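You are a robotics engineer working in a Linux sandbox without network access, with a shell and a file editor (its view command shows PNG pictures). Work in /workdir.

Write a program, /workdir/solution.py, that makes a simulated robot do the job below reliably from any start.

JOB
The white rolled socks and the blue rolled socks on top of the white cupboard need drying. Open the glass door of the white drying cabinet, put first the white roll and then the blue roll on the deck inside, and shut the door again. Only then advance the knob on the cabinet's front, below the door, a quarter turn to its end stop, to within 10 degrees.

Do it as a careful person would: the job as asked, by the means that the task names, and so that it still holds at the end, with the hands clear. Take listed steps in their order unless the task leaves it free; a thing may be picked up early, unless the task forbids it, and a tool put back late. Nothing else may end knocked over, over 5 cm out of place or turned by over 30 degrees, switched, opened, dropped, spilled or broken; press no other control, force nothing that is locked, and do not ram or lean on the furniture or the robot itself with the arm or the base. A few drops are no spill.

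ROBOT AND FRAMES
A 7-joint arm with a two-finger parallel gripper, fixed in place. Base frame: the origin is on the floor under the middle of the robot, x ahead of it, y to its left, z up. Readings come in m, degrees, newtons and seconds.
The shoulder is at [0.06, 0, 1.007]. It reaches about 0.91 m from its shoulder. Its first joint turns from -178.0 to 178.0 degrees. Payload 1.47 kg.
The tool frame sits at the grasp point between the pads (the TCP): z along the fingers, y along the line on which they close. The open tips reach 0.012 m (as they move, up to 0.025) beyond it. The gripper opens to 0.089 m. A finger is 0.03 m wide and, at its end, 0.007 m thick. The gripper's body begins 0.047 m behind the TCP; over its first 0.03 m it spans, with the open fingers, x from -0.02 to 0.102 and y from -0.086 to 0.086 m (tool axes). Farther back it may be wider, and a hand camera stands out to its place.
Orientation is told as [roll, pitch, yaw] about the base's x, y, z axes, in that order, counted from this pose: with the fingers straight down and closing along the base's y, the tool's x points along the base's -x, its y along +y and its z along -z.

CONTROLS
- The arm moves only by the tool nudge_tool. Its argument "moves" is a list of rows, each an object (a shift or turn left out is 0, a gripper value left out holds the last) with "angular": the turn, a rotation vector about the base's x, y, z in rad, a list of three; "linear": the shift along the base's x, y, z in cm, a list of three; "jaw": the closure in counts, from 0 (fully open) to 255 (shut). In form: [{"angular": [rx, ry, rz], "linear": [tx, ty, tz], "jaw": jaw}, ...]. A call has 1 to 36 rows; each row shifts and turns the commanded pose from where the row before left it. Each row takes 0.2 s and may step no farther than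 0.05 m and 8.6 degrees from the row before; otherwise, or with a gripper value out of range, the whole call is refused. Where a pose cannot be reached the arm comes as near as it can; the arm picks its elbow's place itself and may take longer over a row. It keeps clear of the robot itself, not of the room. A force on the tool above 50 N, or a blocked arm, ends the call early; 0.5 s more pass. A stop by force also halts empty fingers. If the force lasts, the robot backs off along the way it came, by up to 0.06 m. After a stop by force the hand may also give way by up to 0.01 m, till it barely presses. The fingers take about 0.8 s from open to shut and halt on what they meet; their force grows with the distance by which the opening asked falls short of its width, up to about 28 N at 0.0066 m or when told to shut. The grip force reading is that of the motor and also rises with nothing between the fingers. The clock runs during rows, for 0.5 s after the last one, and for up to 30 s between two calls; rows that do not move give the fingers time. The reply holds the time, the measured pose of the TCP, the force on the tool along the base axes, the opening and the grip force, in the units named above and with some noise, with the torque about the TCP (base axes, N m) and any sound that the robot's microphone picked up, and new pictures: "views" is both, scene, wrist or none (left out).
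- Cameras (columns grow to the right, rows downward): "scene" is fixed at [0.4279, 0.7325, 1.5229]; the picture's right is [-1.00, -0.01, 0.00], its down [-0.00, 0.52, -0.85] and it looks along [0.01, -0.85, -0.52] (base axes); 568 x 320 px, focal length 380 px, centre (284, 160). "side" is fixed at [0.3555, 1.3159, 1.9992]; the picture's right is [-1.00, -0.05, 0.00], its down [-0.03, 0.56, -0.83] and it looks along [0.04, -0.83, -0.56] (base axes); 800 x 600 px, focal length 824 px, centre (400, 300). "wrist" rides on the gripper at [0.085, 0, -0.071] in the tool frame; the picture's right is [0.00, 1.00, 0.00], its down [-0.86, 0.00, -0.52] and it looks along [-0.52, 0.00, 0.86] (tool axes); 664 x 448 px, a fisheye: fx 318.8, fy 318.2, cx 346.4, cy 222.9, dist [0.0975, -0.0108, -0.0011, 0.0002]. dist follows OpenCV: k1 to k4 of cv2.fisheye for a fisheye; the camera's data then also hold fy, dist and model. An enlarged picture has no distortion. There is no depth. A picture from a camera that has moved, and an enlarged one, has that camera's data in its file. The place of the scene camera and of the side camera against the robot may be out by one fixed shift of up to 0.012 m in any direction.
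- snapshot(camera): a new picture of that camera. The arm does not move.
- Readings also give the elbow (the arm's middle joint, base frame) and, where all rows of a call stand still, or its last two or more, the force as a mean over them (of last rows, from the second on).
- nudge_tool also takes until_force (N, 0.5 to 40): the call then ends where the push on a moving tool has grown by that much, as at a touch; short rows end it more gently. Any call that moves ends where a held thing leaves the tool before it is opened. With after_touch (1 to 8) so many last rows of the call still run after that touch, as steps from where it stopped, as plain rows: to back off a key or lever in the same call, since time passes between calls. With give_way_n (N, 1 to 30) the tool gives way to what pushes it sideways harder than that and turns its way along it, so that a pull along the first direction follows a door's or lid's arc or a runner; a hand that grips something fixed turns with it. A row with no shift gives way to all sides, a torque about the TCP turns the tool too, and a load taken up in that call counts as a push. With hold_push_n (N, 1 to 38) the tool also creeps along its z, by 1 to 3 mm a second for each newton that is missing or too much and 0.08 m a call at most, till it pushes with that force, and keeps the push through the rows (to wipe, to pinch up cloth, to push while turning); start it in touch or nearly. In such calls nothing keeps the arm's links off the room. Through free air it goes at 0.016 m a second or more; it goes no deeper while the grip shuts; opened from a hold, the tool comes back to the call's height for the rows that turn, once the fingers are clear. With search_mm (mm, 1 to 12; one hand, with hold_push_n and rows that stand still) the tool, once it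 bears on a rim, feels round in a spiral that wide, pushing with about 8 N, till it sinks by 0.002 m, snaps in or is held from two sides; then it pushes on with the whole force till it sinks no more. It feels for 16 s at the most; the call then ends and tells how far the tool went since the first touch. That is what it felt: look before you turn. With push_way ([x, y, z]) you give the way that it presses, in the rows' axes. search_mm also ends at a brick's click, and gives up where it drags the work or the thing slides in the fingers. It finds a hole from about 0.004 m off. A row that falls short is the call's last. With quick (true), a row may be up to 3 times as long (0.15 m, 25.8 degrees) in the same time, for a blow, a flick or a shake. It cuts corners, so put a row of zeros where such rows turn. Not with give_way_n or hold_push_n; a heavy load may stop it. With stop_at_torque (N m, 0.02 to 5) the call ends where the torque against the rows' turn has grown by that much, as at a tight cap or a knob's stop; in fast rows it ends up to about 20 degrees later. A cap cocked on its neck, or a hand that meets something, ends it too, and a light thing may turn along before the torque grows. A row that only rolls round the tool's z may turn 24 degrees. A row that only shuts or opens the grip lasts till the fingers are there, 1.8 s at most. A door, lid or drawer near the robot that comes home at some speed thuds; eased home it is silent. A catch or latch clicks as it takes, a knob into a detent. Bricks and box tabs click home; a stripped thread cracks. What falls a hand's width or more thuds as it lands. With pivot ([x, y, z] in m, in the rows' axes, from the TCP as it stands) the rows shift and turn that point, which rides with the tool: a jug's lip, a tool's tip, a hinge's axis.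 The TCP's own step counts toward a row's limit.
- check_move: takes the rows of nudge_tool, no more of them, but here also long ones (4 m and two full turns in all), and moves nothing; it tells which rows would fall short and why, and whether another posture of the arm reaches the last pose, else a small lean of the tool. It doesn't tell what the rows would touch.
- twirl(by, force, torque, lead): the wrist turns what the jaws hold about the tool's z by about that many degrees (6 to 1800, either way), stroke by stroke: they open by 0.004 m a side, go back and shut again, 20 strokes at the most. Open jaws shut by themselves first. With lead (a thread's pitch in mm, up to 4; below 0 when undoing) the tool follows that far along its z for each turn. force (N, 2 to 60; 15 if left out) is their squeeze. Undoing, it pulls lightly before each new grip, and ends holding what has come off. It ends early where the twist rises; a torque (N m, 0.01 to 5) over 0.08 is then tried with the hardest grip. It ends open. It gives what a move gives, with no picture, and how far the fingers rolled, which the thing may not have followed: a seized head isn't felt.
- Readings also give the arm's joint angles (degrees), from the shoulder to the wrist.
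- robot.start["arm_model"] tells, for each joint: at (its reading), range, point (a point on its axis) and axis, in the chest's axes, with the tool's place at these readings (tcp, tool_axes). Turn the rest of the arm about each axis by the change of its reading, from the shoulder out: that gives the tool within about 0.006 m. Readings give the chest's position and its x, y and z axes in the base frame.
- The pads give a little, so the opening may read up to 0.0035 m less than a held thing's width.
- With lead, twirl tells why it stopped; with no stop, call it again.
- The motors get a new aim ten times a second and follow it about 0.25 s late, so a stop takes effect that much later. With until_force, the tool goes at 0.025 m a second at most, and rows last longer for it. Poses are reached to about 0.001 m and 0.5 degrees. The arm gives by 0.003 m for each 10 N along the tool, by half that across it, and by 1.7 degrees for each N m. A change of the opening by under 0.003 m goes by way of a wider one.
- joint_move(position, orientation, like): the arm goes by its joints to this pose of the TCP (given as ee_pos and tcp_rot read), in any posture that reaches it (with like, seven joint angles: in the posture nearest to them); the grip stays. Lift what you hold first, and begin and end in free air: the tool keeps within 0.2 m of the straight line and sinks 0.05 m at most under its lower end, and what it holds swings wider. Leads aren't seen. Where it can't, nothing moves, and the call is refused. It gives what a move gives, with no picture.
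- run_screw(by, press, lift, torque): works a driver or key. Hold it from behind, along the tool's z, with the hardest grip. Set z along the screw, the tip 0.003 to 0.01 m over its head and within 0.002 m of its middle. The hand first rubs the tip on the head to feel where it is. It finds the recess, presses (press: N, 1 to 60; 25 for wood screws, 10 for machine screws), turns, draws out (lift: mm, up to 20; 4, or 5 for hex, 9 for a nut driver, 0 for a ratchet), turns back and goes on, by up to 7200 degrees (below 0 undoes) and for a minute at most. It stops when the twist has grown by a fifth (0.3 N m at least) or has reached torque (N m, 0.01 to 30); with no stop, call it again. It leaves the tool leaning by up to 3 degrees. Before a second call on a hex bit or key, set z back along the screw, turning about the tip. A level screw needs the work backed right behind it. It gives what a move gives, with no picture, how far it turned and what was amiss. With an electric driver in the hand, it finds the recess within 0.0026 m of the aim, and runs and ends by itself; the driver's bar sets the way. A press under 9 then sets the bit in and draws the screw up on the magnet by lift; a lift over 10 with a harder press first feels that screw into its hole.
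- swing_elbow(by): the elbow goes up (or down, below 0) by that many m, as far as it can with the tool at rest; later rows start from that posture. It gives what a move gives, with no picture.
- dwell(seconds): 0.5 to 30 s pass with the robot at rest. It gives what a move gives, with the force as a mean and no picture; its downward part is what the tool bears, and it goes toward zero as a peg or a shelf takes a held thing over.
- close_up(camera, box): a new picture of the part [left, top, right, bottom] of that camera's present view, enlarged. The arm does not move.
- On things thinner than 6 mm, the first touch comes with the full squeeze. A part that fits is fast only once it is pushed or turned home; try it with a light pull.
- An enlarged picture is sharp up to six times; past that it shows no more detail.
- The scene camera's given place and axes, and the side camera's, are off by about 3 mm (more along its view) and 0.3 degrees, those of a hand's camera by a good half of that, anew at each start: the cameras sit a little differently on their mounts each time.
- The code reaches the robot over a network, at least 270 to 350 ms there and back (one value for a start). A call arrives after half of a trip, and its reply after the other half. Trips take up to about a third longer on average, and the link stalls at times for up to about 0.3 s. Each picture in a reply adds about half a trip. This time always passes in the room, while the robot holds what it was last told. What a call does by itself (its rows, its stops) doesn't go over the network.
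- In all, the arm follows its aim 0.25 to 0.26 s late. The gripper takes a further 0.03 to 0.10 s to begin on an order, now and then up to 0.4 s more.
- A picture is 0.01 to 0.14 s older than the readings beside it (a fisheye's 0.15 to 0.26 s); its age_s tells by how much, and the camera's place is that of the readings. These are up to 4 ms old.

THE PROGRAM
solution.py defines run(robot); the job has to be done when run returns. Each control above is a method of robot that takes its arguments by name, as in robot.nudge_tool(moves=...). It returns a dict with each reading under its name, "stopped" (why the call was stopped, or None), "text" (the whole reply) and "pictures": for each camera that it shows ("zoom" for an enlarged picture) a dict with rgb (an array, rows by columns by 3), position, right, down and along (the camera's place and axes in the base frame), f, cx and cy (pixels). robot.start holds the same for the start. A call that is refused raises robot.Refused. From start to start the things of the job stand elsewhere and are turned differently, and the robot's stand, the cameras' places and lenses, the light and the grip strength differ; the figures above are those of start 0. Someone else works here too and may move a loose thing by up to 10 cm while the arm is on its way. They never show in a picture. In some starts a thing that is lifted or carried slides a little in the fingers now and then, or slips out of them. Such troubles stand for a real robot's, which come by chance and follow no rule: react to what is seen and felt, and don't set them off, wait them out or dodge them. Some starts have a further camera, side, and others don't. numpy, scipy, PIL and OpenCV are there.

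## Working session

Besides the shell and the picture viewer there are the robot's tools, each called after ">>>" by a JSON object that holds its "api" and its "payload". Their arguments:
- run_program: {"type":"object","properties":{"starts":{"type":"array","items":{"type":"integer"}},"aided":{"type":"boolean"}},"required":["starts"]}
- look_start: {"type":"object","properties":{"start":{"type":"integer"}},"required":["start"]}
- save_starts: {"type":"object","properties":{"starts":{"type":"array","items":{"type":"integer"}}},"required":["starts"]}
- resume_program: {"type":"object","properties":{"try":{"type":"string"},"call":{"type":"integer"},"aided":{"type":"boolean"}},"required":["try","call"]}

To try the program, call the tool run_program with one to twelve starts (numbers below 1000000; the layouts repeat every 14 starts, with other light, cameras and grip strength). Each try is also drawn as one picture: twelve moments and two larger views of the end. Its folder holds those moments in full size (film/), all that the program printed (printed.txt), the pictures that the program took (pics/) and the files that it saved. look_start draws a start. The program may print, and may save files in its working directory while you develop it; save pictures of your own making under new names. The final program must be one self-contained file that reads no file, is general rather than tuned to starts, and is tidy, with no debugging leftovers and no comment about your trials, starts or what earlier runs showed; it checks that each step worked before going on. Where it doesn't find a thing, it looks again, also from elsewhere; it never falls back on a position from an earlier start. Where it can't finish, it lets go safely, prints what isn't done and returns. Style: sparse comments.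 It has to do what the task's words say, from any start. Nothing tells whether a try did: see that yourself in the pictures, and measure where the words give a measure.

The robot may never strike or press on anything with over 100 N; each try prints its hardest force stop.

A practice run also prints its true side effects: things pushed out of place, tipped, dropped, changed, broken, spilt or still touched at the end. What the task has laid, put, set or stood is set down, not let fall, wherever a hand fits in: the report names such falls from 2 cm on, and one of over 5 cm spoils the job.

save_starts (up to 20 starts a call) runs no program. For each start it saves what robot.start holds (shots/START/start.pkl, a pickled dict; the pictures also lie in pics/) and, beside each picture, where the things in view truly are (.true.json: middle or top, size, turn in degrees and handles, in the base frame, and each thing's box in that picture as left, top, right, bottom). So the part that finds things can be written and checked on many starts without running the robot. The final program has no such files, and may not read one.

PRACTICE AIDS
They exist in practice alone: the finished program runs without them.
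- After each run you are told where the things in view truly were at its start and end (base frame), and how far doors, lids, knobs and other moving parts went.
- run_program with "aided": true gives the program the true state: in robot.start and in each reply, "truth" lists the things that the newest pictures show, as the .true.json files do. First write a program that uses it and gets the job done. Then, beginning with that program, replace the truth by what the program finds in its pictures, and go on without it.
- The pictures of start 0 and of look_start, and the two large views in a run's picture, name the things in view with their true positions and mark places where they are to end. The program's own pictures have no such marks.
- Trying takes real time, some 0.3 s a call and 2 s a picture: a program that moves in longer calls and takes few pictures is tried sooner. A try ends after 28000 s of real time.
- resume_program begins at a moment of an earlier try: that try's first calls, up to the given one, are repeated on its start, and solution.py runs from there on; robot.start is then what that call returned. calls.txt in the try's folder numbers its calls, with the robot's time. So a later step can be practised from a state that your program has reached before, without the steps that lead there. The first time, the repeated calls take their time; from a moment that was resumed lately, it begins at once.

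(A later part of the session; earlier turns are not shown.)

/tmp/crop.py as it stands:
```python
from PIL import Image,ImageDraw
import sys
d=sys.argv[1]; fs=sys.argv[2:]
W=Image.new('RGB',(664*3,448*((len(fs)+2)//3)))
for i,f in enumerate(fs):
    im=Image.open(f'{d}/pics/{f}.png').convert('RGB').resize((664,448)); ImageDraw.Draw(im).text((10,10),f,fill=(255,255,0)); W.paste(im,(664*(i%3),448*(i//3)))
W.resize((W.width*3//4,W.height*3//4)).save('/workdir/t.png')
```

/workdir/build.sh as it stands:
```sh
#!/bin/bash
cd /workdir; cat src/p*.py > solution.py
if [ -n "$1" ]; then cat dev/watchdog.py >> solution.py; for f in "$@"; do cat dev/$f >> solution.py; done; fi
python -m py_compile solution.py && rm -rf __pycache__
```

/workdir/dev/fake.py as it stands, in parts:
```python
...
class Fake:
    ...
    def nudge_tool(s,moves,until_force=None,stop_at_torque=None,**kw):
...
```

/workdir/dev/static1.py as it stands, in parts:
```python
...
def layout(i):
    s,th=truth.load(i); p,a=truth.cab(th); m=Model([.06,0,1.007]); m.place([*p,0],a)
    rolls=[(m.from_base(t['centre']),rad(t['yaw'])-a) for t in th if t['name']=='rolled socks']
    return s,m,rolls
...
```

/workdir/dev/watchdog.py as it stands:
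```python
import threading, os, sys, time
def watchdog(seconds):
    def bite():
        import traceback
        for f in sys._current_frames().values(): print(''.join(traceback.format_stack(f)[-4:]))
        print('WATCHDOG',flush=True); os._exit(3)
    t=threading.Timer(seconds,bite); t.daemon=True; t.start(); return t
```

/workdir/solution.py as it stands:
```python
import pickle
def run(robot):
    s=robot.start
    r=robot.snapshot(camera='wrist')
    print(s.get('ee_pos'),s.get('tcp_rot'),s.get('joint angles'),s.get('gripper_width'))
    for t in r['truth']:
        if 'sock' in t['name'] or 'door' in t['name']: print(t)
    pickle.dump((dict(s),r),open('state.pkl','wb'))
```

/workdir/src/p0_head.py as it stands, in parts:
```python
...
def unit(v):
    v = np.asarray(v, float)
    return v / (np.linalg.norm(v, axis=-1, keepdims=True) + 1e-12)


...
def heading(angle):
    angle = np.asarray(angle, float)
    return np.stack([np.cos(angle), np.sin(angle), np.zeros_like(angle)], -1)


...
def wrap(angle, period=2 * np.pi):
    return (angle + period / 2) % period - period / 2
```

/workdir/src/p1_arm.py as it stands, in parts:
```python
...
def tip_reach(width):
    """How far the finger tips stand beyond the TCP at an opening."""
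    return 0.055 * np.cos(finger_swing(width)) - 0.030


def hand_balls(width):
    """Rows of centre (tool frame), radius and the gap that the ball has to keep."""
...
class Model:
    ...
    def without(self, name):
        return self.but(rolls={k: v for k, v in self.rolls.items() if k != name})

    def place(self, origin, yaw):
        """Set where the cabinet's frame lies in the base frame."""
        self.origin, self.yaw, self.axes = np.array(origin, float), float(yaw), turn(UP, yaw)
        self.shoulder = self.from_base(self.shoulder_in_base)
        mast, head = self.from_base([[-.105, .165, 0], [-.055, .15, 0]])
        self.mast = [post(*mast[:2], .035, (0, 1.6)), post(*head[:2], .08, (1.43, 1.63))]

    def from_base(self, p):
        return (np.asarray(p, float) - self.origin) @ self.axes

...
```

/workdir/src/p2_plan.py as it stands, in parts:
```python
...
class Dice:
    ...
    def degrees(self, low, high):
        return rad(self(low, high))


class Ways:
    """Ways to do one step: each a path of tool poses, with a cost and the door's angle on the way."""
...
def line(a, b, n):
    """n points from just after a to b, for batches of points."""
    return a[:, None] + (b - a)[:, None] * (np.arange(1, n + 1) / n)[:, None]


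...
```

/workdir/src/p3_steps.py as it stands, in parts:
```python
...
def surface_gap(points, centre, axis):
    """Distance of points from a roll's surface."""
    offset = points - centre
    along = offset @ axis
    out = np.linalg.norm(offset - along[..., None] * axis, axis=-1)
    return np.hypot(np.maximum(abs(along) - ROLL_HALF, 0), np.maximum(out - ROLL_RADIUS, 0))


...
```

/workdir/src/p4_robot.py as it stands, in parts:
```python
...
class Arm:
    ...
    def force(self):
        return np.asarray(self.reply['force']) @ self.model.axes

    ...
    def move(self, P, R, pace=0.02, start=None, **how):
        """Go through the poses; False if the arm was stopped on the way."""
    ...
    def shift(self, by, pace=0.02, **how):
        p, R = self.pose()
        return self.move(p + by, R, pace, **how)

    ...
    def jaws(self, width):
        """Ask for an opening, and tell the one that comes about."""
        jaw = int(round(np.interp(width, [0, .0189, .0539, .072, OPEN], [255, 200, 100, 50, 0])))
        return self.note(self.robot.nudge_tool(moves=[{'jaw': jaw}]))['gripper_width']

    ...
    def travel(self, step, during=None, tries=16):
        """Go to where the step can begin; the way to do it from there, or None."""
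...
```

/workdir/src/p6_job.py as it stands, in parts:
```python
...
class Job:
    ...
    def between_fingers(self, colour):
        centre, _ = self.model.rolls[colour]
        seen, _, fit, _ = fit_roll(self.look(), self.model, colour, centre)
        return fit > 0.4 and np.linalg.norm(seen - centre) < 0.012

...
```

>>> {"api": "resume_program", "payload": {"try": "024_start206", "call": 72, "aided": true}}

```text
start 206: the program ran to its end; ended at 216 s after 1 calls; force stops 0; side effects: none; picture: runs/025_start206/film.png
truly, at the start (base frame, m): shoe dryer door middle [0.836, 0.225, 0.985], turned to 0.0 degrees (shut 0.0, open 110.0); rolled socks middle [0.498, 0.567, 0.83], turned -75.0 degrees; shoe dryer top [0.953, 0.36, 0.864], turned -45.0 degrees; rolled socks middle [0.716, 0.635, 0.83], turned 79.0 degrees; shoe dryer knob middle [0.869, 0.172, 0.829], turned to 0.0 degrees (shut 0.0, open 90.0)
truly, at the end (base frame, m): shoe dryer door middle [0.546, 0.256, 0.985], turned to 106.1 degrees (shut 0.0, open 110.0); rolled socks middle [0.919, 0.267, 0.894], turned -135.0 degrees; rolled socks middle [0.716, 0.635, 0.83], turned 79.0 degrees; shoe dryer knob middle [0.869, 0.172, 0.829], turned to 0.0 degrees (shut 0.0, open 90.0); shoe drying cabinet cord middle [0.873, 0.687, 0.825]; rinsing bowl middle [0.622, 0.835, 0.853], turned -45.0 degrees; shoe drying cabinet plug middle [0.882, 0.77, 0.95], turned -45.0 degrees; brown polish lid middle [0.384, 0.697, 0.819], turned -45.0 degrees; brown shoe polish tin middle [0.384, 0.697, 0.81], turned -45.0 degrees; shoe drying cabinet middle [0.956, 0.362, 0.951], turned -45.0 degrees; nail brush middle [0.424, 0.806, 0.817], turned -51.0 degrees
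truly, parts that move: shoe dryer door turns from 0 (shut) to 110 (open) degrees: 0 at the start, 0 to 106.1 on the way, 106.1 at the end; shoe dryer knob turns from 0 (shut) to 90 (open) degrees: 0 at the start, 0 to 0 on the way, 0 at the end; top right shoe care cupboard drawer slides from 0 (shut) to 348 (open) mm: 0 at the start, 0 to 0 on the way, 0 at the end; shoe care cupboard door turns from 0 (shut) to 108 (open) degrees: 0 at the start, 0 to 0 on the way, 0 at the end; top left shoe care cupboard drawer slides from 0 (shut) to 348 (open) mm: 0 at the start, 0 to 0 on the way, 0 at the end
[0.6741, 0.5573, 0.9035] [11.9, 61.1, -116.0] [66.5, 61.4, -38.5, 66.0, 115.3, 20.7, -95.0] 0.0887
{'name': 'shoe dryer door', 'centre': [0.546, 0.256, 0.985], 'handles': [[0.41, 0.229, 0.985]], 'moves': 'turns', 'axis': [0.0, 0.0, -1.0], 'pivot': [0.703, 0.35, 0.98], 'now': 106.1, 'shut_open': [0.0, 110.0]}
{'name': 'rolled socks', 'centre': [0.919, 0.267, 0.894], 'size': [0.085, 0.07, 0.059], 'yaw': -135.0, 'tilt': 0, 'foot_top_z': [0.864, 0.923]}
{'name': 'rolled socks', 'centre': [0.716, 0.635, 0.83], 'size': [0.085, 0.07, 0.059], 'yaw': 79.0, 'tilt': 0, 'foot_top_z': [0.8, 0.859]}
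```

>>> {"api": "resume_program", "payload": {"try": "024_start206", "call": 73, "aided": true}}

```text
start 206: the program ran to its end; ended at 221 s after 1 calls; force stops 0; side effects: none; picture: runs/026_start206/film.png
truly, at the start (base frame, m): shoe dryer door middle [0.836, 0.225, 0.985], turned to 0.0 degrees (shut 0.0, open 110.0); rolled socks middle [0.498, 0.567, 0.83], turned -75.0 degrees; shoe dryer top [0.953, 0.36, 0.864], turned -45.0 degrees; rolled socks middle [0.716, 0.635, 0.83], turned 79.0 degrees; shoe dryer knob middle [0.869, 0.172, 0.829], turned to 0.0 degrees (shut 0.0, open 90.0)
truly, at the end (base frame, m): shoe dryer door middle [0.546, 0.256, 0.985], turned to 106.1 degrees (shut 0.0, open 110.0); rolled socks middle [0.919, 0.267, 0.894], turned -135.0 degrees; rolled socks middle [0.731, 0.632, 0.83], turned 95.0 degrees; shoe dryer knob middle [0.869, 0.172, 0.829], turned to 0.0 degrees (shut 0.0, open 90.0); shoe drying cabinet cord middle [0.873, 0.687, 0.825]; rinsing bowl middle [0.622, 0.835, 0.853], turned -45.0 degrees; shoe drying cabinet plug middle [0.882, 0.77, 0.95], turned -45.0 degrees; brown polish lid middle [0.384, 0.697, 0.819], turned -45.0 degrees; brown shoe polish tin middle [0.384, 0.697, 0.81], turned -45.0 degrees; shoe drying cabinet middle [0.956, 0.362, 0.951], turned -45.0 degrees; top left shoe care cupboard drawer middle [0.415, 0.811, 0.63], slid to 0.0 (shut 0.0, open 0.348); top right shoe care cupboard drawer middle [0.924, 0.302, 0.63], slid to 0.0 (shut 0.0, open 0.348)
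truly, parts that move: shoe dryer door turns from 0 (shut) to 110 (open) degrees: 0 at the start, 0 to 106.1 on the way, 106.1 at the end; shoe dryer knob turns from 0 (shut) to 90 (open) degrees: 0 at the start, 0 to 0 on the way, 0 at the end; top right shoe care cupboard drawer slides from 0 (shut) to 348 (open) mm: 0 at the start, 0 to 0 on the way, 0 at the end; top left shoe care cupboard drawer slides from 0 (shut) to 348 (open) mm: 0 at the start, 0 to 0 on the way, 0 at the end
[0.7111, 0.6016, 0.8297] [12.5, 61.3, -115.4] [52.9, 96.7, -70.8, 19.6, 116.7, 21.7, -55.3] 0.0887
{'name': 'shoe dryer door', 'centre': [0.546, 0.256, 0.985], 'handles': [[0.41, 0.229, 0.985]], 'moves': 'turns', 'axis': [0.0, 0.0, -1.0], 'pivot': [0.703, 0.35, 0.98], 'now': 106.1, 'shut_open': [0.0, 110.0]}
{'name': 'rolled socks', 'centre': [0.919, 0.267, 0.894], 'size': [0.085, 0.07, 0.059], 'yaw': -135.0, 'tilt': 0, 'foot_top_z': [0.864, 0.923]}
{'name': 'rolled socks', 'centre': [0.731, 0.632, 0.83], 'size': [0.085, 0.07, 0.059], 'yaw': 95.0, 'tilt': 0, 'foot_top_z': [0.8, 0.859]}
```

```bash
cd /workdir; ./build.sh; cd dev; cat lib.py | head -20; cat > why206.py <<'E'
from lib import *
import pickle
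np.set_printoptions(precision=4,suppress=True,linewidth=200)
def pose(pos,rot): return np.array(pos),Rotation.from_euler('xyz',rot,degrees=True).as_matrix()*[-1,1,-1]
p0,R0=pose([0.6741,0.5573,0.9035],[11.9,61.1,-116.0]); p1,R1=pose([0.7111,0.6016,0.8297],[12.5,61.3,-115.4])
c=np.array([.716,.635,.8295]); ax=heading(rad(79))
print('way',unit(p1-p0),np.linalg.norm(p1-p0),'z',R1[:,2],'y',R1[:,1])
print('roll in tool',(c-p1)@R1,ax@R1)
hand=hand_balls(OPEN)
for f in np.linspace(.5,1,11):
    p=p0+f*(p1-p0); b=p+hand[:,:3]@R1.T; g=surface_gap(b,c,ax)-hand[:,3]; i=g.argmin()
    off=b[i]-c; print(round(f,2),round(g[i],4),hand[i,:3],'in roll',np.array([off@ax,off@heading(rad(169)),off[2]]))
print(np.linalg.norm(p1-[.06,0,1.007]))
E
timeout 100 python why206.py; cd ..; python /tmp/crop.py runs/024_start206 096_wrist 097_zoom 099_wrist 083_zoom 103_zoom 118_zoom
```

```text
import sys,glob
sys.path.insert(0,'/workdir')
exec(''.join(open(f).read() for f in sorted(glob.glob('/workdir/src/p*.py'))))
way [ 0.3949  0.4728 -0.7877] 0.09369060785372241 z [ 0.5628  0.6807 -0.4688] y [ 0.8005 -0.5903  0.1039]
roll in tool [ 0.0153 -0.0158  0.0256] [ 0.4651 -0.4267  0.7756]
0.5 0.0226 [-0.0115 -0.0478  0.0085] in roll [-0.0373  0.0531  0.0181]
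0.55 0.0202 [-0.0115 -0.0478  0.0085] in roll [-0.0348  0.0517  0.0144]
0.6 0.0179 [-0.0115 -0.0478  0.0085] in roll [-0.0323  0.0503  0.0107]
0.65 0.0159 [-0.0115 -0.0478  0.0085] in roll [-0.0298  0.0489  0.007 ]
0.7 0.0141 [-0.0115 -0.0478  0.0085] in roll [-0.0272  0.0475  0.0033]
0.75 0.0126 [-0.0115 -0.0478  0.0085] in roll [-0.0247  0.0461 -0.0004]
0.8 0.0114 [-0.0115 -0.0478  0.0085] in roll [-0.0222  0.0447 -0.0041]
0.85 0.0089 [ 0.0115 -0.0478  0.0085] in roll [-0.009   0.0406  0.0124]
0.9 0.0067 [ 0.0115 -0.0478  0.0085] in roll [-0.0064  0.0392  0.0087]
0.95 0.0046 [ 0.0115 -0.0478  0.0085] in roll [-0.0039  0.0378  0.005 ]
1.0 0.0029 [ 0.0115 -0.0478  0.0085] in roll [-0.0014  0.0364  0.0013]
0.9040404083889171
```

View /workdir/t.png

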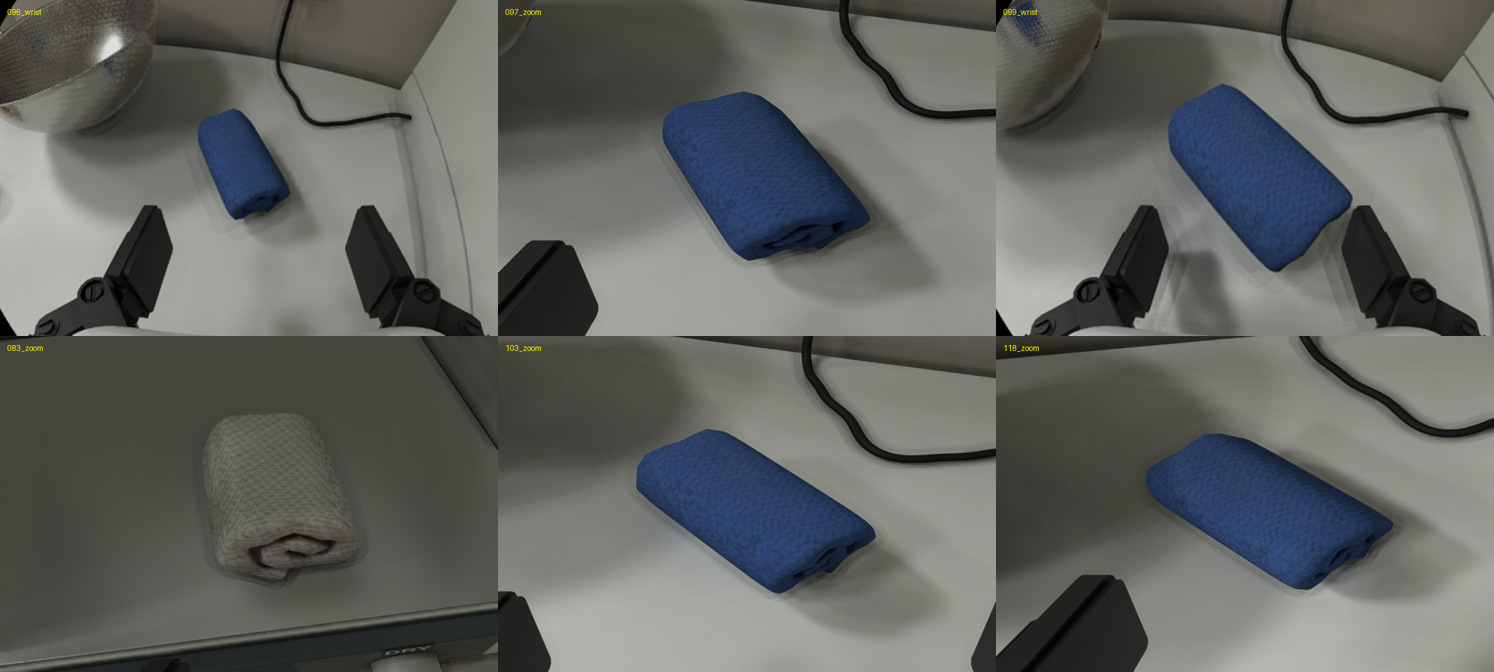

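```bash
cd /workdir; cat > dev/t_creep.py <<'E'

def run(robot):
    np.set_printoptions(precision=4,suppress=True,linewidth=200)
    s=robot.start; p0=np.array(s['ee_pos']); p1=np.array([0.7111,0.6016,0.8297])
    marks=np.r_[0,.3,.5,np.arange(.6,1.001,.05)]
    for a,b in zip(marks,marks[1:]):
        r=robot.nudge_tool(moves=[{'linear':(100*(p1-p0)*(b-a)).tolist()}],until_force=4)
        t=[t for t in robot.snapshot(camera='wrist')['truth'] if 'sock' in t['name']][-1]
        print(round(b,2),np.array(r['ee_pos'])-(p0+b*(p1-p0)),r['tcp_rot'],r['force'],r['joint angles'],r['stopped'],t['centre'],t['yaw'],t['tilt'])
E
./build.sh t_creep.py; cat dev/watchdog.py
```

```text
import threading, os, sys, time
def watchdog(seconds):
    def bite():
        import traceback
        for f in sys._current_frames().values(): print(''.join(traceback.format_stack(f)[-4:]))
        print('WATCHDOG',flush=True); os._exit(3)
    t=threading.Timer(seconds,bite); t.daemon=True; t.start(); return t
```

>>> {"api": "resume_program", "payload": {"try": "024_start206", "call": 72, "aided": true}}

```text
start 206: the program ran to its end; ended at 235 s after 22 calls; force stops 0; side effects: none; picture: runs/027_start206/film.png
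truly, at the start (base frame, m): shoe dryer door middle [0.836, 0.225, 0.985], turned to 0.0 degrees (shut 0.0, open 110.0); rolled socks middle [0.498, 0.567, 0.83], turned -75.0 degrees; shoe dryer top [0.953, 0.36, 0.864], turned -45.0 degrees; rolled socks middle [0.716, 0.635, 0.83], turned 79.0 degrees; shoe dryer knob middle [0.869, 0.172, 0.829], turned to 0.0 degrees (shut 0.0, open 90.0)
truly, at the end (base frame, m): shoe dryer door middle [0.546, 0.256, 0.985], turned to 106.1 degrees (shut 0.0, open 110.0); rolled socks middle [0.919, 0.267, 0.894], turned -135.0 degrees; rolled socks middle [0.727, 0.633, 0.83], turned 85.0 degrees; shoe dryer knob middle [0.869, 0.172, 0.829], turned to 0.0 degrees (shut 0.0, open 90.0); shoe drying cabinet cord middle [0.873, 0.687, 0.825]; rinsing bowl middle [0.622, 0.835, 0.853], turned -45.0 degrees; shoe drying cabinet plug middle [0.882, 0.77, 0.95], turned -45.0 degrees; brown polish lid middle [0.384, 0.697, 0.819], turned -45.0 degrees; brown shoe polish tin middle [0.384, 0.697, 0.81], turned -45.0 degrees; shoe drying cabinet middle [0.956, 0.362, 0.951], turned -45.0 degrees; top left shoe care cupboard drawer middle [0.415, 0.811, 0.63], slid to 0.0 (shut 0.0, open 0.348); top right shoe care cupboard drawer middle [0.924, 0.302, 0.63], slid to 0.0 (shut 0.0, open 0.348)
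truly, parts that move: shoe dryer door turns from 0 (shut) to 110 (open) degrees: 0 at the start, 0 to 106.1 on the way, 106.1 at the end; shoe dryer knob turns from 0 (shut) to 90 (open) degrees: 0 at the start, 0 to 0 on the way, 0 at the end; top right shoe care cupboard drawer slides from 0 (shut) to 348 (open) mm: 0 at the start, 0 to 0 on the way, 0 at the end; top left shoe care cupboard drawer slides from 0 (shut) to 348 (open) mm: 0 at the start, 0 to 0 on the way, 0 at the end
0.3 [-0.0006 -0.0016 -0.0004] [11.9, 61.1, -116.0] [-0.7, -0.7, 0.4] [64.1, 67.3, -38.0, 58.7, 114.5, 19.7, -92.1] None [0.716, 0.635, 0.83] 79.0 0
0.5 [ 0.0002 -0.0012  0.0009] [11.9, 61.1, -116.0] [0.5, 0.2, 1.4] [62.1, 72.2, -38.2, 52.0, 112.2, 19.0, -87.7] None [0.716, 0.635, 0.83] 79.0 0
0.6 [ 0.     -0.002   0.0003] [12.0, 61.2, -115.9] [-0.1, -0.4, -0.9] [61.0, 74.8, -38.4, 48.7, 111.1, 18.6, -85.7] None [0.716, 0.635, 0.83] 79.0 0
0.65 [ 0.0005 -0.0019 -0.0006] [12.0, 61.1, -115.9] [0.1, 0.2, 0.5] [60.4, 76.5, -38.7, 46.4, 110.1, 18.3, -83.9] None [0.716, 0.635, 0.83] 79.0 0
0.7 [-0.0001 -0.001   0.0007] [12.0, 61.2, -115.9] [0.3, -0.9, -0.1] [59.9, 77.9, -39.0, 44.2, 109.1, 18.1, -82.0] None [0.716, 0.635, 0.83] 79.0 0
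0.75 [ 0.0007 -0.0008 -0.0003] [12.0, 61.1, -115.9] [-0.4, 0.4, 0.1] [58.9, 80.0, -39.7, 41.3, 107.6, 17.9, -79.4] None [0.716, 0.635, 0.83] 79.0 0
0.8 [ 0.0006 -0.0007 -0.0012] [12.0, 61.1, -115.9] [-0.4, 0.2, 0.3] [58.1, 82.0, -40.4, 38.4, 106.3, 17.7, -76.9] None [0.716, 0.635, 0.83] 79.0 0
0.85 [ 0.0003 -0.0003  0.0002] [12.0, 61.1, -115.9] [0.8, 0.3, -0.2] [57.3, 83.8, -41.2, 35.6, 104.8, 17.6, -74.2] None [0.716, 0.635, 0.83] 79.0 0
0.9 [ 0.0005 -0.0005  0.0005] [12.1, 61.1, -115.8] [0.9, -0.2, -0.1] [56.2, 86.0, -42.5, 32.3, 102.9, 17.6, -70.8] None [0.716, 0.635, 0.83] 79.0 0
0.95 [ 0.0002 -0.0004 -0.0008] [12.0, 61.1, -115.9] [-0.1, 0.1, -0.8] [54.4, 89.3, -44.4, 27.2, 100.5, 17.5, -65.8] None [0.719, 0.635, 0.83] 80.0 0
1.0 [-0.0012  0.0001 -0.0014] [12.0, 61.0, -115.9] [0.8, 0.1, 0.3] [51.4, 96.2, -62.1, 17.5, 106.7, 19.9, -53.8] None [0.727, 0.633, 0.83] 85.0 0
```

```bash
cd /workdir; cat dev/t_rake.py | head -90; echo ------; head -60 dev/t_wall.py; ls runs | sed 's/_start.*//' | sort | uniq -c | tr '\n' ' '; for d in runs/00[3-9]_* runs/01[0-2]_*; do echo $d $(wc -l < $d/printed.txt); done
```

```text
import time,os
def raking_t(model,centre,yaw,beyond,spin,pullmode):
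    radial=unit((centre-model.shoulder)*[1,1,0]); az=np.arctan2(radial[1],radial[0])
    axis=heading(yaw)*np.sign(heading(yaw)@radial); n=np.cross(UP,axis); n*=np.sign(n@radial)
    pull=-n if pullmode==0 else -radial if pullmode==1 else unit(-n-radial)
    def step(dice):
        s,b=dice(-.035,.01),dice(.008,beyond)
        R=aim(az+dice.degrees(-30,30),dice.degrees(12,60),rad(spin))
        c=centre+s[:,None]*axis+b[:,None]*n+.012*UP
        low=.015*abs(R[:,2,0])+.007*abs(R[:,2,1])
        p=c-tip_reach(0)*R[...,2]+low[:,None]*UP
        good=np.linalg.norm(p-model.shoulder,axis=1)<.904
        P=np.concatenate([line(p+.08*UP-.05*radial,p+.04*UP,3),line(p+.04*UP,p,2),line(p,p+.06*pull,3)],1)
        return Ways(P,R,np.where(good,-1.0*b+.2*abs(s+.015),np.inf),s=s,b=b)
    return step
def run(robot):
    wd=watchdog(900); t0=time.time(); np.set_printoptions(precision=3,suppress=True,linewidth=200)
    arm=Arm(robot); m=arm.model
    def tr(): return robot.snapshot(camera='wrist')['truth']
    th=robot.start['truth']; d=[t for t in th if t['name']=='shoe dryer door'][0]
    m.place([*d['pivot'][:2],0],rad(45))
    def rolls(th): return sorted([(m.from_base(t['centre']),wrap(rad(t['yaw'])-m.yaw,np.pi),t['tilt'],t['size'],t['foot_top_z']) for t in th if t['name']=='rolled socks'],key=lambda r:-r[0][0])
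    m.rolls={k:r[:2] for k,r in enumerate(rolls(th))}
    v=int(os.getcwd().split('start')[-1])//14%6 if 'start' in os.getcwd() else os.urandom(1)[0]%6
    beyond,spin,pm=[(.03,0,0),(.03,0,1),(.03,90,0),(.03,-90,0),(.018,0,0),(.03,0,2)][v]
    print('variant',v,beyond,spin,pm,os.getcwd())
    arm.jaws(0)
    for k in range(3):
        c,y=m.rolls[0]
        w=arm.travel(raking_t(m,c,y,beyond,spin,pm),m.without(0))
        if w is None: print('no way'); break
        P,R=w.P[0],w.R[0,0]; tr()
        arm.move(P[:3],R); ok=arm.move(P[4],R,.003,until_force=2); p=arm.pose()[0]; tr()
        print(w.facts,'z',R[:,2],'down',ok,p-P[4],arm.force())
        for i in (5,6,7):
            arm.move(P[i]+p-P[4],R,.005); r=rolls(tr())[0]; print('   ',arm.force(),r[0],round(np.degrees(r[1])),r[2:])
        arm.shift(.05*UP); r=rolls(tr())[0]; print(' ->',r[0],round(np.degrees(r[1])),round(np.linalg.norm(r[0]-m.shoulder),3)); m.rolls[0]=r[:2]
    print(round(time.time()-t0)); wd.cancel()
------


import time,os
def dragging(model,centre,yaw,length=.10):
    outward = unit((centre - model.shoulder) * [1, 1, 0])
    across = heading(yaw + np.pi / 2) * np.copysign(1, heading(yaw + np.pi / 2) @ (centre - [*EASY_PLACE,0]))
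    gone = np.linspace(0, 1, 5)
    def step(dice):
        along, behind = dice(-.045,.03), dice(.008,.042)
        R = aim(np.arctan2(outward[1], outward[0]) + dice.degrees(-45, 45), dice.degrees(15, 70), dice.degrees(-40,40))
        tips = centre + along[:, None] * heading(yaw) + np.outer(behind, across) + 0.025*UP
        p = tips - tip_reach(0) * R[..., 2]
        stroke = p[:, None] - length*across*gone[:,None]
        P = np.concatenate([line(p + 0.11 * UP - 0.06 * outward - .02*across, p + 0.04 * UP, RAKE_LEAD), p[:, None], stroke, stroke[:, -1:] + 0.06 * UP], 1)
        good=(np.linalg.norm(p - model.shoulder, axis=1) < REACH)
        return Ways(P,R,np.where(good,2*abs(along-V['along'])-1.0*behind,np.inf),along=along,behind=behind)
    return step

V=eval(open('/workdir/dev/variant.txt').read())
def run(robot):
    wd=watchdog(900); t0=time.time(); np.set_printoptions(precision=3,suppress=True,linewidth=200)
    start=robot.start; start.setdefault('arm_model',{'point':[[.06,0,0]]})
    arm=Arm(robot); m=arm.model
    def tr(): return robot.snapshot(camera='wrist')['truth']
    th=robot.start['truth']; d=[t for t in th if t['name']=='shoe dryer door'][0]
    m.place([*d['pivot'][:2],0],rad(45)); m.door=rad(106.4)
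    def rolls(th): return sorted([(m.from_base(t['centre']),wrap(rad(t['yaw'])-m.yaw,np.pi),t['tilt']) for t in th if t['name']=='rolled socks'],key=lambda r:r[0][1])
    m.rolls={k:r[:2] for k,r in enumerate(rolls(th))}
    def say(tag):
        r=rolls(tr())[0]; p,R=arm.pose(); print(tag,'F',arm.force(),'tips',p+tip_reach(0)*R[:,2],'roll',r[0],round(np.degrees(r[1])),'tilt',r[2],flush=True); return r
    arm.jaws(0); c,y=m.rolls[0]
    w=arm.travel(dragging(m,c,y),m.without(0)); P,R=w.P[0],w.R[0,0]; print(V,w.facts,R[:,2],R[:,1])
    arm.move(P[:RAKE_LEAD],R,until_force=4); arm.move(P[RAKE_LEAD]-.02*UP,R,.003,until_force=V['touch']); say('down')
    way=heading(rad(V['way'])); p=arm.pose()[0]
    for k in range(V['n']):
        if V.get('hold'): arm.shift(.02*way,.003,hold_push_n=V['hold'],push_way=[0,0,-1])
        else: p=p+.02*way; arm.move(p,R,.005,until_force=15)
        say(k)
    arm.shift(.06*UP); r=say('end'); m.rolls[0]=r[:2]; j=Job(robot); j.model=m; print([j.can_take(0,g,DOOR_OPEN) for g in (LOW_GRIP,STEEP_GRIP,TIP_GRIP)]); wd.cancel()
      1 003       1 004       1 005       1 006      12 007      12 008       1 009       1 010       1 011       1 012      12 013       1 014       6 015       6 016       6 017      12 018       1 019       1 020       1 021       1 022       1 023      12 024       1 025       1 026       1 027 runs/003_start0 149
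runs/004_start0 8
runs/005_start0 104
runs/006_start8 73
runs/007_start0 3
runs/007_start1 3
runs/007_start10 3
runs/007_start11 3
runs/007_start12 3
runs/007_start2 3
runs/007_start3 3
runs/007_start4 3
runs/007_start5 3
runs/007_start6 3
runs/007_start7 3
runs/007_start9 3
runs/008_start0 1
runs/008_start10 1
runs/008_start11 1
runs/008_start12 1
runs/008_start13 1
runs/008_start2 1
runs/008_start3 1
runs/008_start4 1
runs/008_start5 1
runs/008_start7 1
runs/008_start8 1
runs/008_start9 1
runs/009_start11 2
runs/010_start11 2
runs/011_start11 2
runs/012_start0 2
```

```bash
cd /workdir; cat > dev/t_drag.py <<'E'

def dragging_t(model,centre,yaw,V):
    outward = unit((centre - model.shoulder) * [1, 1, 0])
    axis=heading(yaw)*np.sign(heading(yaw)@outward)
    pull=-axis if V['way']=='axis' else -outward
    def step(dice):
        along=dice(*V['along'])
        R = aim(np.arctan2(outward[1], outward[0]) + dice.degrees(-25, 25), dice.degrees(*V['down']), rad(V.get('roll',0)))
        low=.015*abs(R[:,2,0])+.007*abs(R[:,2,1])
        tips = centre + along[:, None] * axis + (0.03+low)[:,None]*UP
        p = tips - tip_reach(0) * R[..., 2]
        stroke = p[:, None] + .06*pull*STROKE[:,None]
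        P = np.concatenate([line(p + 0.11 * UP - 0.06 * outward, p + 0.03 * UP, 4), p[:, None], stroke, stroke[:, -1:] + 0.06 * UP], 1)
        good=(np.linalg.norm(p - model.shoulder, axis=1) < .9)
        return Ways(P,R,np.where(good,-.3*along,np.inf),along=along,pull=np.tile(pull,(dice.n,1)))
    return step

def run(robot):
    wd=watchdog(1500); np.set_printoptions(precision=3,suppress=True,linewidth=200)
    start=robot.start; start.setdefault('arm_model',{'point':[[.06,0,0]]})
    arm=Arm(robot); m=arm.model
    def tr(): return robot.snapshot(camera='wrist')['truth']
    th=tr(); m.place([.703,.35,0],rad(45)); m.door=rad(106.1)
    def rolls(th): return sorted([(m.from_base(t['centre']),wrap(rad(t['yaw'])-m.yaw,np.pi),t['tilt']) for t in th if t['name']=='rolled socks'],key=lambda r:-r[0][1])
    m.rolls={k:r[:2] for k,r in enumerate(rolls(th))}
    def say(tag):
        r=rolls(tr())[0]; p,R=arm.pose(); print(tag,'F',arm.force(),'tips',p+tip_reach(0)*R[:,2],'roll',r[0],round(np.degrees(r[1])),'tilt',r[2],'d',round(np.linalg.norm(r[0]-m.shoulder),3),flush=True); return r
    for V in eval(open('/workdir/dev/variant.txt').read()):
        arm.jaws(V.get('w',0)); c,y=m.rolls[0]
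        w=arm.travel(dragging_t(m,c,y,V),m.without(0))
        if w is None: print(V,'no way'); continue
        P,R=w.P[0],w.R[0,0]; print(V,w.facts,R[:,2],R[:,1])
        arm.move(P[:4],R,until_force=4); arm.move(P[4]-.02*UP,R,.003,until_force=2); say('down')
        for k in range(2):
            arm.shift(V.get('len',.015)*w.facts['pull'][0],.003,hold_push_n=V['hold'],push_way=[0,0,-1]); say(k)
        arm.shift(.06*UP); r=say('end'); m.rolls[0]=r[:2]
    wd.cancel()
E
echo "[dict(way='axis',along=(-.025,-.015),down=(15,30),hold=4),dict(way='axis',along=(-.025,-.015),down=(15,30),hold=12),dict(way='axis',along=(-.03,-.02),down=(35,50),hold=6),dict(way='out',along=(-.03,-.02),down=(15,40),hold=6,w=.03),dict(way='out',along=(-.03,-.02),down=(15,40),hold=6,roll=90)]" > dev/variant.txt; ./build.sh t_drag.py
```

```text
(no output)
```

>>> {"api": "resume_program", "payload": {"try": "024_start206", "call": 72, "aided": true}}

```text
start 206: the program ran to its end; ended at 365 s after 65 calls; force stops 0; side effects: none; picture: runs/028_start206/film.png
truly, at the start (base frame, m): shoe dryer door middle [0.836, 0.225, 0.985], turned to 0.0 degrees (shut 0.0, open 110.0); rolled socks middle [0.498, 0.567, 0.83], turned -75.0 degrees; shoe dryer top [0.953, 0.36, 0.864], turned -45.0 degrees; rolled socks middle [0.716, 0.635, 0.83], turned 79.0 degrees; shoe dryer knob middle [0.869, 0.172, 0.829], turned to 0.0 degrees (shut 0.0, open 90.0)
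truly, at the end (base frame, m): shoe dryer door middle [0.546, 0.256, 0.985], turned to 106.1 degrees (shut 0.0, open 110.0); rolled socks middle [0.919, 0.267, 0.894], turned -135.0 degrees; rolled socks middle [0.708, 0.627, 0.83], turned 90.0 degrees; shoe dryer knob middle [0.869, 0.172, 0.829], turned to 0.0 degrees (shut 0.0, open 90.0); shoe drying cabinet cord middle [0.873, 0.687, 0.825]; rinsing bowl middle [0.622, 0.835, 0.853], turned -45.0 degrees; shoe drying cabinet plug middle [0.882, 0.77, 0.95], turned -45.0 degrees; brown polish lid middle [0.384, 0.697, 0.819], turned -45.0 degrees; brown shoe polish tin middle [0.384, 0.697, 0.81], turned -45.0 degrees; shoe drying cabinet middle [0.956, 0.362, 0.951], turned -45.0 degrees
truly, parts that move: shoe dryer door turns from 0 (shut) to 110 (open) degrees: 0 at the start, 0 to 106.1 on the way, 106.1 at the end; shoe dryer knob turns from 0 (shut) to 90 (open) degrees: 0 at the start, 0 to 0 on the way, 0 at the end; top right shoe care cupboard drawer slides from 0 (shut) to 348 (open) mm: 0 at the start, 0 to 0 on the way, 0 at the end; top left shoe care cupboard drawer slides from 0 (shut) to 348 (open) mm: 0 at the start, 0 to 0 on the way, 0 at the end; shoe dryer fan turns from 0 (shut) to 360 (open) degrees: -0 at the start, -0 to -0 on the way, -0 at the end
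ilt 0 d 0.926
1 F [0.636 0.212 1.7  ] tips [0.174 0.166 0.866] roll [0.199 0.184 0.834] 35 tilt 15 d 0.918
end F [0.212 0.212 0.1  ] tips [0.173 0.166 0.925] roll [0.206 0.187 0.83 ] 35 tilt 0 d 0.925
{'way': 'axis', 'along': (-0.025, -0.015), 'down': (15, 30), 'hold': 12} {'along': array([-0.015]), 'pull': array([[-0.819, -0.574, -0.   ]])} [ 0.847 -0.208 -0.489] [-0.239 -0.971  0.   ]
down F [-0.283 -0.424 -0.2  ] tips [0.193 0.179 0.872] roll [0.206 0.187 0.829] 35 tilt 0 d 0.926
0 F [-0.566 -0.566  5.3  ] tips [0.181 0.171 0.864] roll [0.2   0.183 0.832] 35 tilt 14 d 0.92
1 F [0.212 0.071 7.4  ] tips [0.17  0.163 0.86 ] roll [0.193 0.177 0.837] 34 tilt 28 d 0.912
end F [-0.071 -0.212  1.2  ] tips [0.167 0.162 0.911] roll [0.204 0.187 0.83 ] 35 tilt 0 d 0.924
{'way': 'axis', 'along': (-0.03, -0.02), 'down': (35, 50), 'hold': 6} {'along': array([-0.021]), 'pull': array([[-0.819, -0.574, -0.   ]])} [ 0.785 -0.102 -0.611] [-0.129 -0.992  0.   ]
down F [0.707 0.99  0.4  ] tips [0.187 0.175 0.871] roll [0.204 0.187 0.829] 35 tilt 0 d 0.924
0 F [-0.778  0.495  1.6  ] tips [0.174 0.167 0.865] roll [0.197 0.183 0.834] 35 tilt 15 d 0.916
1 F [-1.344  0.495  2.8  ] tips [0.161 0.158 0.859] roll [0.19  0.177 0.839] 34 tilt 28 d 0.908
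end F [ 0.354 -0.495 -0.1  ] tips [0.162 0.157 0.919] roll [0.203 0.187 0.83 ] 35 tilt 0 d 0.923
{'way': 'out', 'along': (-0.03, -0.02), 'down': (15, 40), 'hold': 6, 'w': 0.03} {'along': array([-0.021]), 'pull': array([[-1.   ,  0.022,  0.   ]])} [ 0.824 -0.132 -0.551] [-0.158 -0.987  0.   ]
down F [0.354 0.354 0.2  ] tips [0.184 0.175 0.867] roll [0.204 0.187 0.83 ] 35 tilt 0 d 0.923
0 F [0.212 2.758 3.7  ] tips [0.17  0.176 0.863] roll [0.194 0.19  0.834] 39 tilt 15 d 0.913
1 F [-0.919  0.071  3.4  ] tips [0.154 0.175 0.857] roll [0.182 0.19  0.841] 46 tilt 35 d 0.9
end F [-0.283 -0.141  0.2  ] tips [0.152 0.175 0.915] roll [0.2   0.194 0.83 ] 42 tilt 8 d 0.92
{'way': 'out', 'along': (-0.03, -0.02), 'down': (15, 40), 'hold': 6, 'roll': 90} {'along': array([-0.02]), 'pull': array([[-1.   ,  0.014,  0.   ]])} [ 0.766 -0.002 -0.643] [-0.643  0.002 -0.766]
down F [-0.071  0.212  1.4  ] tips [0.185 0.181 0.863] roll [0.203 0.192 0.83 ] 42 tilt 0 d 0.923
0 F [-0.495  0.495  1.5  ] tips [0.17  0.182 0.858] roll [0.197 0.192 0.83 ] 42 tilt 11 d 0.916
1 F [-1.273 -0.424  1.9  ] tips [0.155 0.182 0.852] roll [0.188 0.194 0.834] 45 tilt 24 d 0.907
end F [ 0.283 -0.424  1.1  ] tips [0.155 0.182 0.912] roll [0.199 0.192 0.83 ] 45 tilt 0 d 0.919
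```

```bash
cd /workdir; python - <<'E'
s=open('dev/t_drag.py').read()
s=s.replace("pull=-axis if V['way']=='axis' else -outward","across=np.cross(UP,axis); across*=np.sign(across@outward); pull=unit(-across-V.get('mix',0)*axis)")
s=s.replace("along[:, None] * axis + (0.03+low)","along[:, None] * axis + V['behind']*across + (0.03+low)")
s=s.replace("range(2)","range(V.get('n',3))")
s=s.replace("print(V,w.facts,R[:,2],R[:,1])","print(V,w.facts['along'],R[:,2])")
s=s.replace("""print(tag,'F',arm.force(),'tips',p+tip_reach(0)*R[:,2],'roll',r[0],round(np.degrees(r[1])),'tilt',r[2],'d',round(np.linalg.norm(r[0]-m.shoulder),3),flush=True)""","""print(tag,'F',arm.force().round(),'tip',((p+tip_reach(0)*R[:,2])*1000).round().astype(int),'roll',(r[0]*1000).round().astype(int),round(np.degrees(r[1])),'tilt',r[2],'d',round(np.linalg.norm(r[0]-m.shoulder),3),flush=True)""")
open('dev/t_drag.py','w').write(s)
E
echo "[dict(along=(-.03,-.028),down=(15,35),hold=4,behind=0,len=.015,n=4),dict(along=(-.03,-.028),down=(15,35),hold=4,behind=0.01,len=.015,n=4)]" > dev/variant.txt; ./build.sh t_drag.py
```

```text
(no output)
```

>>> {"api": "resume_program", "payload": {"try": "024_start206", "call": 73, "aided": true}}

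```text
start 206: the program ran to its end; ended at 304 s after 37 calls; force stops 0; side effects: none; picture: runs/029_start206/film.png
truly, at the start (base frame, m): shoe dryer door middle [0.836, 0.225, 0.985], turned to 0.0 degrees (shut 0.0, open 110.0); rolled socks middle [0.498, 0.567, 0.83], turned -75.0 degrees; shoe dryer top [0.953, 0.36, 0.864], turned -45.0 degrees; rolled socks middle [0.716, 0.635, 0.83], turned 79.0 degrees; shoe dryer knob middle [0.869, 0.172, 0.829], turned to 0.0 degrees (shut 0.0, open 90.0)
truly, at the end (base frame, m): shoe dryer door middle [0.546, 0.256, 0.985], turned to 106.1 degrees (shut 0.0, open 110.0); rolled socks middle [0.919, 0.267, 0.894], turned -135.0 degrees; rolled socks middle [0.62, 0.587, 0.83], turned 71.0 degrees; shoe dryer knob middle [0.869, 0.172, 0.829], turned to 0.0 degrees (shut 0.0, open 90.0); rinsing bowl middle [0.622, 0.835, 0.853], turned -45.0 degrees; brown polish lid middle [0.384, 0.697, 0.819], turned -45.0 degrees; brown shoe polish tin middle [0.384, 0.697, 0.81], turned -45.0 degrees; shoe drying cabinet cord middle [0.873, 0.687, 0.825]; shoe drying cabinet plug middle [0.882, 0.77, 0.95], turned -45.0 degrees; nail brush middle [0.424, 0.806, 0.817], turned -51.0 degrees; neutral polish lid middle [0.325, 0.768, 0.819], turned -45.0 degrees; neutral shoe polish tin middle [0.325, 0.768, 0.81], turned -45.0 degrees; shoe drying cabinet middle [0.956, 0.362, 0.951], turned -45.0 degrees; top left shoe care cupboard drawer middle [0.415, 0.811, 0.63], slid to 0.0 (shut 0.0, open 0.348); measuring jug middle [0.48, 1.004, 0.872], turned 155.0 degrees; sponge middle [0.339, 0.905, 0.816]
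truly, parts that move: shoe dryer door turns from 0 (shut) to 110 (open) degrees: 0 at the start, 0 to 106.1 on the way, 106.1 at the end; shoe dryer knob turns from 0 (shut) to 90 (open) degrees: 0 at the start, 0 to 0 on the way, 0 at the end; top right shoe care cupboard drawer slides from 0 (shut) to 348 (open) mm: 0 at the start, 0 to 0 on the way, 0 at the end; top left shoe care cupboard drawer slides from 0 (shut) to 348 (open) mm: 0 at the start, 0 to 0 on the way, 0 at the end; shoe care cupboard door turns from 0 (shut) to 108 (open) degrees: 0 at the start, 0 to 0 on the way, 0 at the end; shoe dryer fan turns from 0 (shut) to 360 (open) degrees: -0 at the start, -0 to -0 on the way, -0 at the end
{'along': (-0.03, -0.028), 'down': (15, 35), 'hold': 4, 'behind': 0, 'len': 0.015, 'n': 4} [-0.028] [ 0.906 -0.171 -0.386]
down F [ 0.  0. -0.] tip [200 157 854] roll [221 161 864] 34 tilt 6 d 0.936
0 F [ 0.  1. -1.] tip [188 167 842] roll [209 170 852] 34 tilt 6 d 0.925
1 F [ 1.  1. -1.] tip [177 177 830] roll [197 180 840] 34 tilt 6 d 0.915
2 F [1. 0. 4.] tip [166 186 821] roll [187 190 831] 34 tilt 6 d 0.906
3 F [ 2. -0.  3.] tip [154 196 822] roll [174 199 831] 35 tilt 6 d 0.894
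end F [-1. -0. -1.] tip [153 196 878] roll [174 199 889] 34 tilt 6 d 0.884
{'along': (-0.03, -0.028), 'down': (15, 35), 'hold': 4, 'behind': 0.01, 'len': 0.015, 'n': 4} [-0.029] [ 0.813 -0.098 -0.574]
down F [-0.  0. -0.] tip [158 175 911] roll [114 218 831] 26 tilt 19 d 0.835
0 F [-1. -0.  0.] tip [150 188 897] roll [114 218 831] 26 tilt 19 d 0.835
1 F [ 1.  0. -1.] tip [142 201 884] roll [114 218 831] 26 tilt 19 d 0.835
2 F [ 0. -0.  2.] tip [134 212 871] roll [114 218 830] 27 tilt 19 d 0.835
3 F [0. 1. 2.] tip [126 225 867] roll [110 225 827] 26 tilt 4 d 0.832
end F [-0.  0.  0.] tip [125 225 926] roll [109 226 830] 26 tilt 0 d 0.831
```

>>> {"api": "resume_program", "payload": {"try": "024_start206", "call": 77, "aided": true}}

```text
start 206: the program ran to its end; ended at 287 s after 33 calls; force stops 0; side effects: none; picture: runs/030_start206/film.png
truly, at the start (base frame, m): shoe dryer door middle [0.836, 0.225, 0.985], turned to 0.0 degrees (shut 0.0, open 110.0); rolled socks middle [0.498, 0.567, 0.83], turned -75.0 degrees; shoe dryer top [0.953, 0.36, 0.864], turned -45.0 degrees; rolled socks middle [0.716, 0.635, 0.83], turned 79.0 degrees; shoe dryer knob middle [0.869, 0.172, 0.829], turned to 0.0 degrees (shut 0.0, open 90.0)
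truly, at the end (base frame, m): shoe dryer door middle [0.546, 0.256, 0.985], turned to 106.1 degrees (shut 0.0, open 110.0); rolled socks middle [0.919, 0.267, 0.894], turned -135.0 degrees; rolled socks middle [0.692, 0.63, 0.834], turned 99.0 degrees; shoe dryer knob middle [0.869, 0.172, 0.829], turned to 0.0 degrees (shut 0.0, open 90.0); rinsing bowl middle [0.622, 0.835, 0.853], turned -45.0 degrees; shoe drying cabinet cord middle [0.873, 0.687, 0.825]; shoe drying cabinet plug middle [0.882, 0.77, 0.95], turned -45.0 degrees; brown polish lid middle [0.384, 0.697, 0.819], turned -45.0 degrees; brown shoe polish tin middle [0.384, 0.697, 0.81], turned -45.0 degrees; nail brush middle [0.424, 0.806, 0.817], turned -51.0 degrees; neutral polish lid middle [0.325, 0.768, 0.819], turned -45.0 degrees; shoe drying cabinet middle [0.956, 0.362, 0.951], turned -45.0 degrees; neutral shoe polish tin middle [0.325, 0.768, 0.81], turned -45.0 degrees; top left shoe care cupboard drawer middle [0.415, 0.811, 0.63], slid to 0.0 (shut 0.0, open 0.348)
truly, parts that move: shoe dryer door turns from 0 (shut) to 110 (open) degrees: 0 at the start, 0 to 106.1 on the way, 106.1 at the end; shoe dryer knob turns from 0 (shut) to 90 (open) degrees: 0 at the start, 0 to 0 on the way, 0 at the end; top right shoe care cupboard drawer slides from 0 (shut) to 348 (open) mm: 0 at the start, 0 to 0 on the way, 0 at the end; top left shoe care cupboard drawer slides from 0 (shut) to 348 (open) mm: 0 at the start, 0 to 0 on the way, 0 at the end; shoe dryer fan turns from 0 (shut) to 360 (open) degrees: -0 at the start, -0 to -0 on the way, -0 at the end
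{'along': (-0.03, -0.028), 'down': (15, 35), 'hold': 4, 'behind': 0, 'len': 0.015, 'n': 4} [-0.028] [ 0.865 -0.113 -0.489]
down F [0. 0. 0.] tip [201 158 872] roll [219 180 830] 50 tilt 0 d 0.939
0 F [-0.  0.  1.] tip [189 168 867] roll [213 186 829] 52 tilt 16 d 0.933
1 F [0. 1. 2.] tip [177 178 863] roll [206 192 831] 52 tilt 33 d 0.925
2 F [ 1.  0. -0.] tip [166 187 857] roll [202 196 833] 53 tilt 48 d 0.92
3 F [0. 1. 0.] tip [155 198 845] roll [202 196 833] 53 tilt 48 d 0.92
end F [-0.  0. -0.] tip [154 197 905] roll [202 196 833] 53 tilt 48 d 0.92
{'along': (-0.03, -0.028), 'down': (15, 35), 'hold': 4, 'behind': 0.01, 'len': 0.015, 'n': 4} [-0.028] [ 0.833 -0.052 -0.55 ]
down F [ 1.  0. -0.] tip [192 168 877] roll [202 196 833] 53 tilt 48 d 0.92
0 F [0. 0. 2.] tip [180 177 874] roll [197 201 832] 53 tilt 61 d 0.916
1 F [-1. -1.  1.] tip [168 186 870] roll [191 205 832] 53 tilt 74 d 0.91
2 F [-0.  1. -1.] tip [156 195 862] roll [190 206 834] 54 tilt 76 d 0.909
3 F [-0.  0.  0.] tip [144 204 850] roll [190 206 834] 54 tilt 76 d 0.909
end F [ 1.  1. -0.] tip [144 204 910] roll [190 206 834] 54 tilt 76 d 0.909
```

```bash
cd /workdir; grep -c "between_fingers.*True" runs/01[38]_*/log.txt | awk -F: '{s+=$2} END {print "true",s}'; grep "between_fingers.*False" runs/01[38]_*/log.txt | cut -c1-150; grep -c "stroke" runs/01[38]_*/log.txt | grep -v ":0"; cd dev; cat > lay2.py <<'E'
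from static1 import *
for i in range(14):
    s,m,rolls=layout(i); out=f'L{i:2d} sh {m.shoulder[:2]} '
    for c,y in rolls:
        o=c-m.shoulder; out+=f' | {c[:2]} yaw {np.degrees(wrap(y,np.pi)):4.0f} d {np.linalg.norm(o):.3f} off {np.degrees(wrap(y-np.arctan2(o[1],o[0]),np.pi)):4.0f}'
    print(out)
E
timeout 100 python lay2.py; head -8 ../runs/028_start206/printed.txt
```

```text
true 50
L 0 sh [-0.534  0.2  ]  | [0.009 0.328] yaw   43 d 0.585 off   30 | [0.063 0.198] yaw  -45 d 0.623 off  -45
L 1 sh [-0.752  0.158]  | [0.063 0.243] yaw   45 d 0.838 off   39 | [0.262 0.234] yaw   -5 d 1.032 off   -9
L 2 sh [-0.552  0.157]  | [0.025 0.134] yaw  -69 d 0.603 off  -67 | [0.156 0.217] yaw   85 d 0.732 off   80
L 3 sh [-0.584  0.2  ]  | [0.013 0.301] yaw   77 d 0.631 off   67 | [0.01  0.132] yaw   82 d 0.624 off   89
L 4 sh [-0.494  0.34 ]  | [0.007 0.1  ] yaw   68 d 0.583 off  -86 | [0.161 0.076] yaw  -37 d 0.728 off  -15
L 5 sh [-0.534  0.2  ]  | [0.103 0.067] yaw   -1 d 0.674 off   11 | [0.019 0.236] yaw   82 d 0.582 off   78
L 6 sh [-0.702  0.207]  | [0.188 0.086] yaw   50 d 0.916 off   58 | [-0.001  0.285] yaw  -86 d 0.728 off   88
L 7 sh [-0.444  0.29 ]  | [0.167 0.228] yaw   -3 d 0.639 off    3 | [0.111 0.331] yaw   80 d 0.584 off   76
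L 8 sh [-0.584  0.25 ]  | [0.155 0.109] yaw  -19 d 0.773 off   -8 | [0.035 0.238] yaw   19 d 0.644 off   20
L 9 sh [-0.702  0.207]  | [0.059 0.219] yaw   53 d 0.782 off   52 | [0.214 0.173] yaw   -3 d 0.933 off   -1
L10 sh [-0.702  0.207]  | [0.008 0.298] yaw   60 d 0.738 off   53 | [0.211 0.192] yaw   34 d 0.930 off   35
L11 sh [-0.534  0.25 ]  | [0.035 0.341] yaw    3 d 0.603 off   -6 | [0.034 0.18 ] yaw  -26 d 0.599 off  -19
L12 sh [-0.351  0.357]  | [0.082 0.255] yaw  -34 d 0.479 off  -21 | [0.155 0.059] yaw    5 d 0.614 off   36
L13 sh [-0.701  0.208]  | [0.106 0.301] yaw   77 d 0.832 off   70 | [0.217 0.155] yaw   15 d 0.937 off   18
{'way': 'axis', 'along': (-0.025, -0.015), 'down': (15, 30), 'hold': 4} {'along': array([-0.015]), 'pull': array([[-0.829, -0.559, -0.   ]])} [ 0.857 -0.187 -0.48 ] [-0.213 -0.977  0.   ]
down F [ 0.707  0.283 -0.4  ] tips [0.198 0.183 0.872] roll [0.211 0.192 0.83 ] 34 tilt 0 d 0.93
0 F [-0.495 -0.354  1.4  ] tips [0.187 0.175 0.868] roll [0.206 0.19  0.828] 35 tilt 0 d 0.926
1 F [0.636 0.212 1.7  ] tips [0.174 0.166 0.866] roll [0.199 0.184 0.834] 35 tilt 15 d 0.918
end F [0.212 0.212 0.1  ] tips [0.173 0.166 0.925] roll [0.206 0.187 0.83 ] 35 tilt 0 d 0.925
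{'way': 'axis', 'along': (-0.025, -0.015), 'down': (15, 30), 'hold': 12} {'along': array([-0.015]), 'pull': array([[-0.819, -0.574, -0.   ]])} [ 0.847 -0.208 -0.489] [-0.239 -0.971  0.   ]
down F [-0.283 -0.424 -0.2  ] tips [0.193 0.179 0.872] roll [0.206 0.187 0.829] 35 tilt 0 d 0.926
0 F [-0.566 -0.566  5.3  ] tips [0.181 0.171 0.864] roll [0.2   0.183 0.832] 35 tilt 14 d 0.92
```

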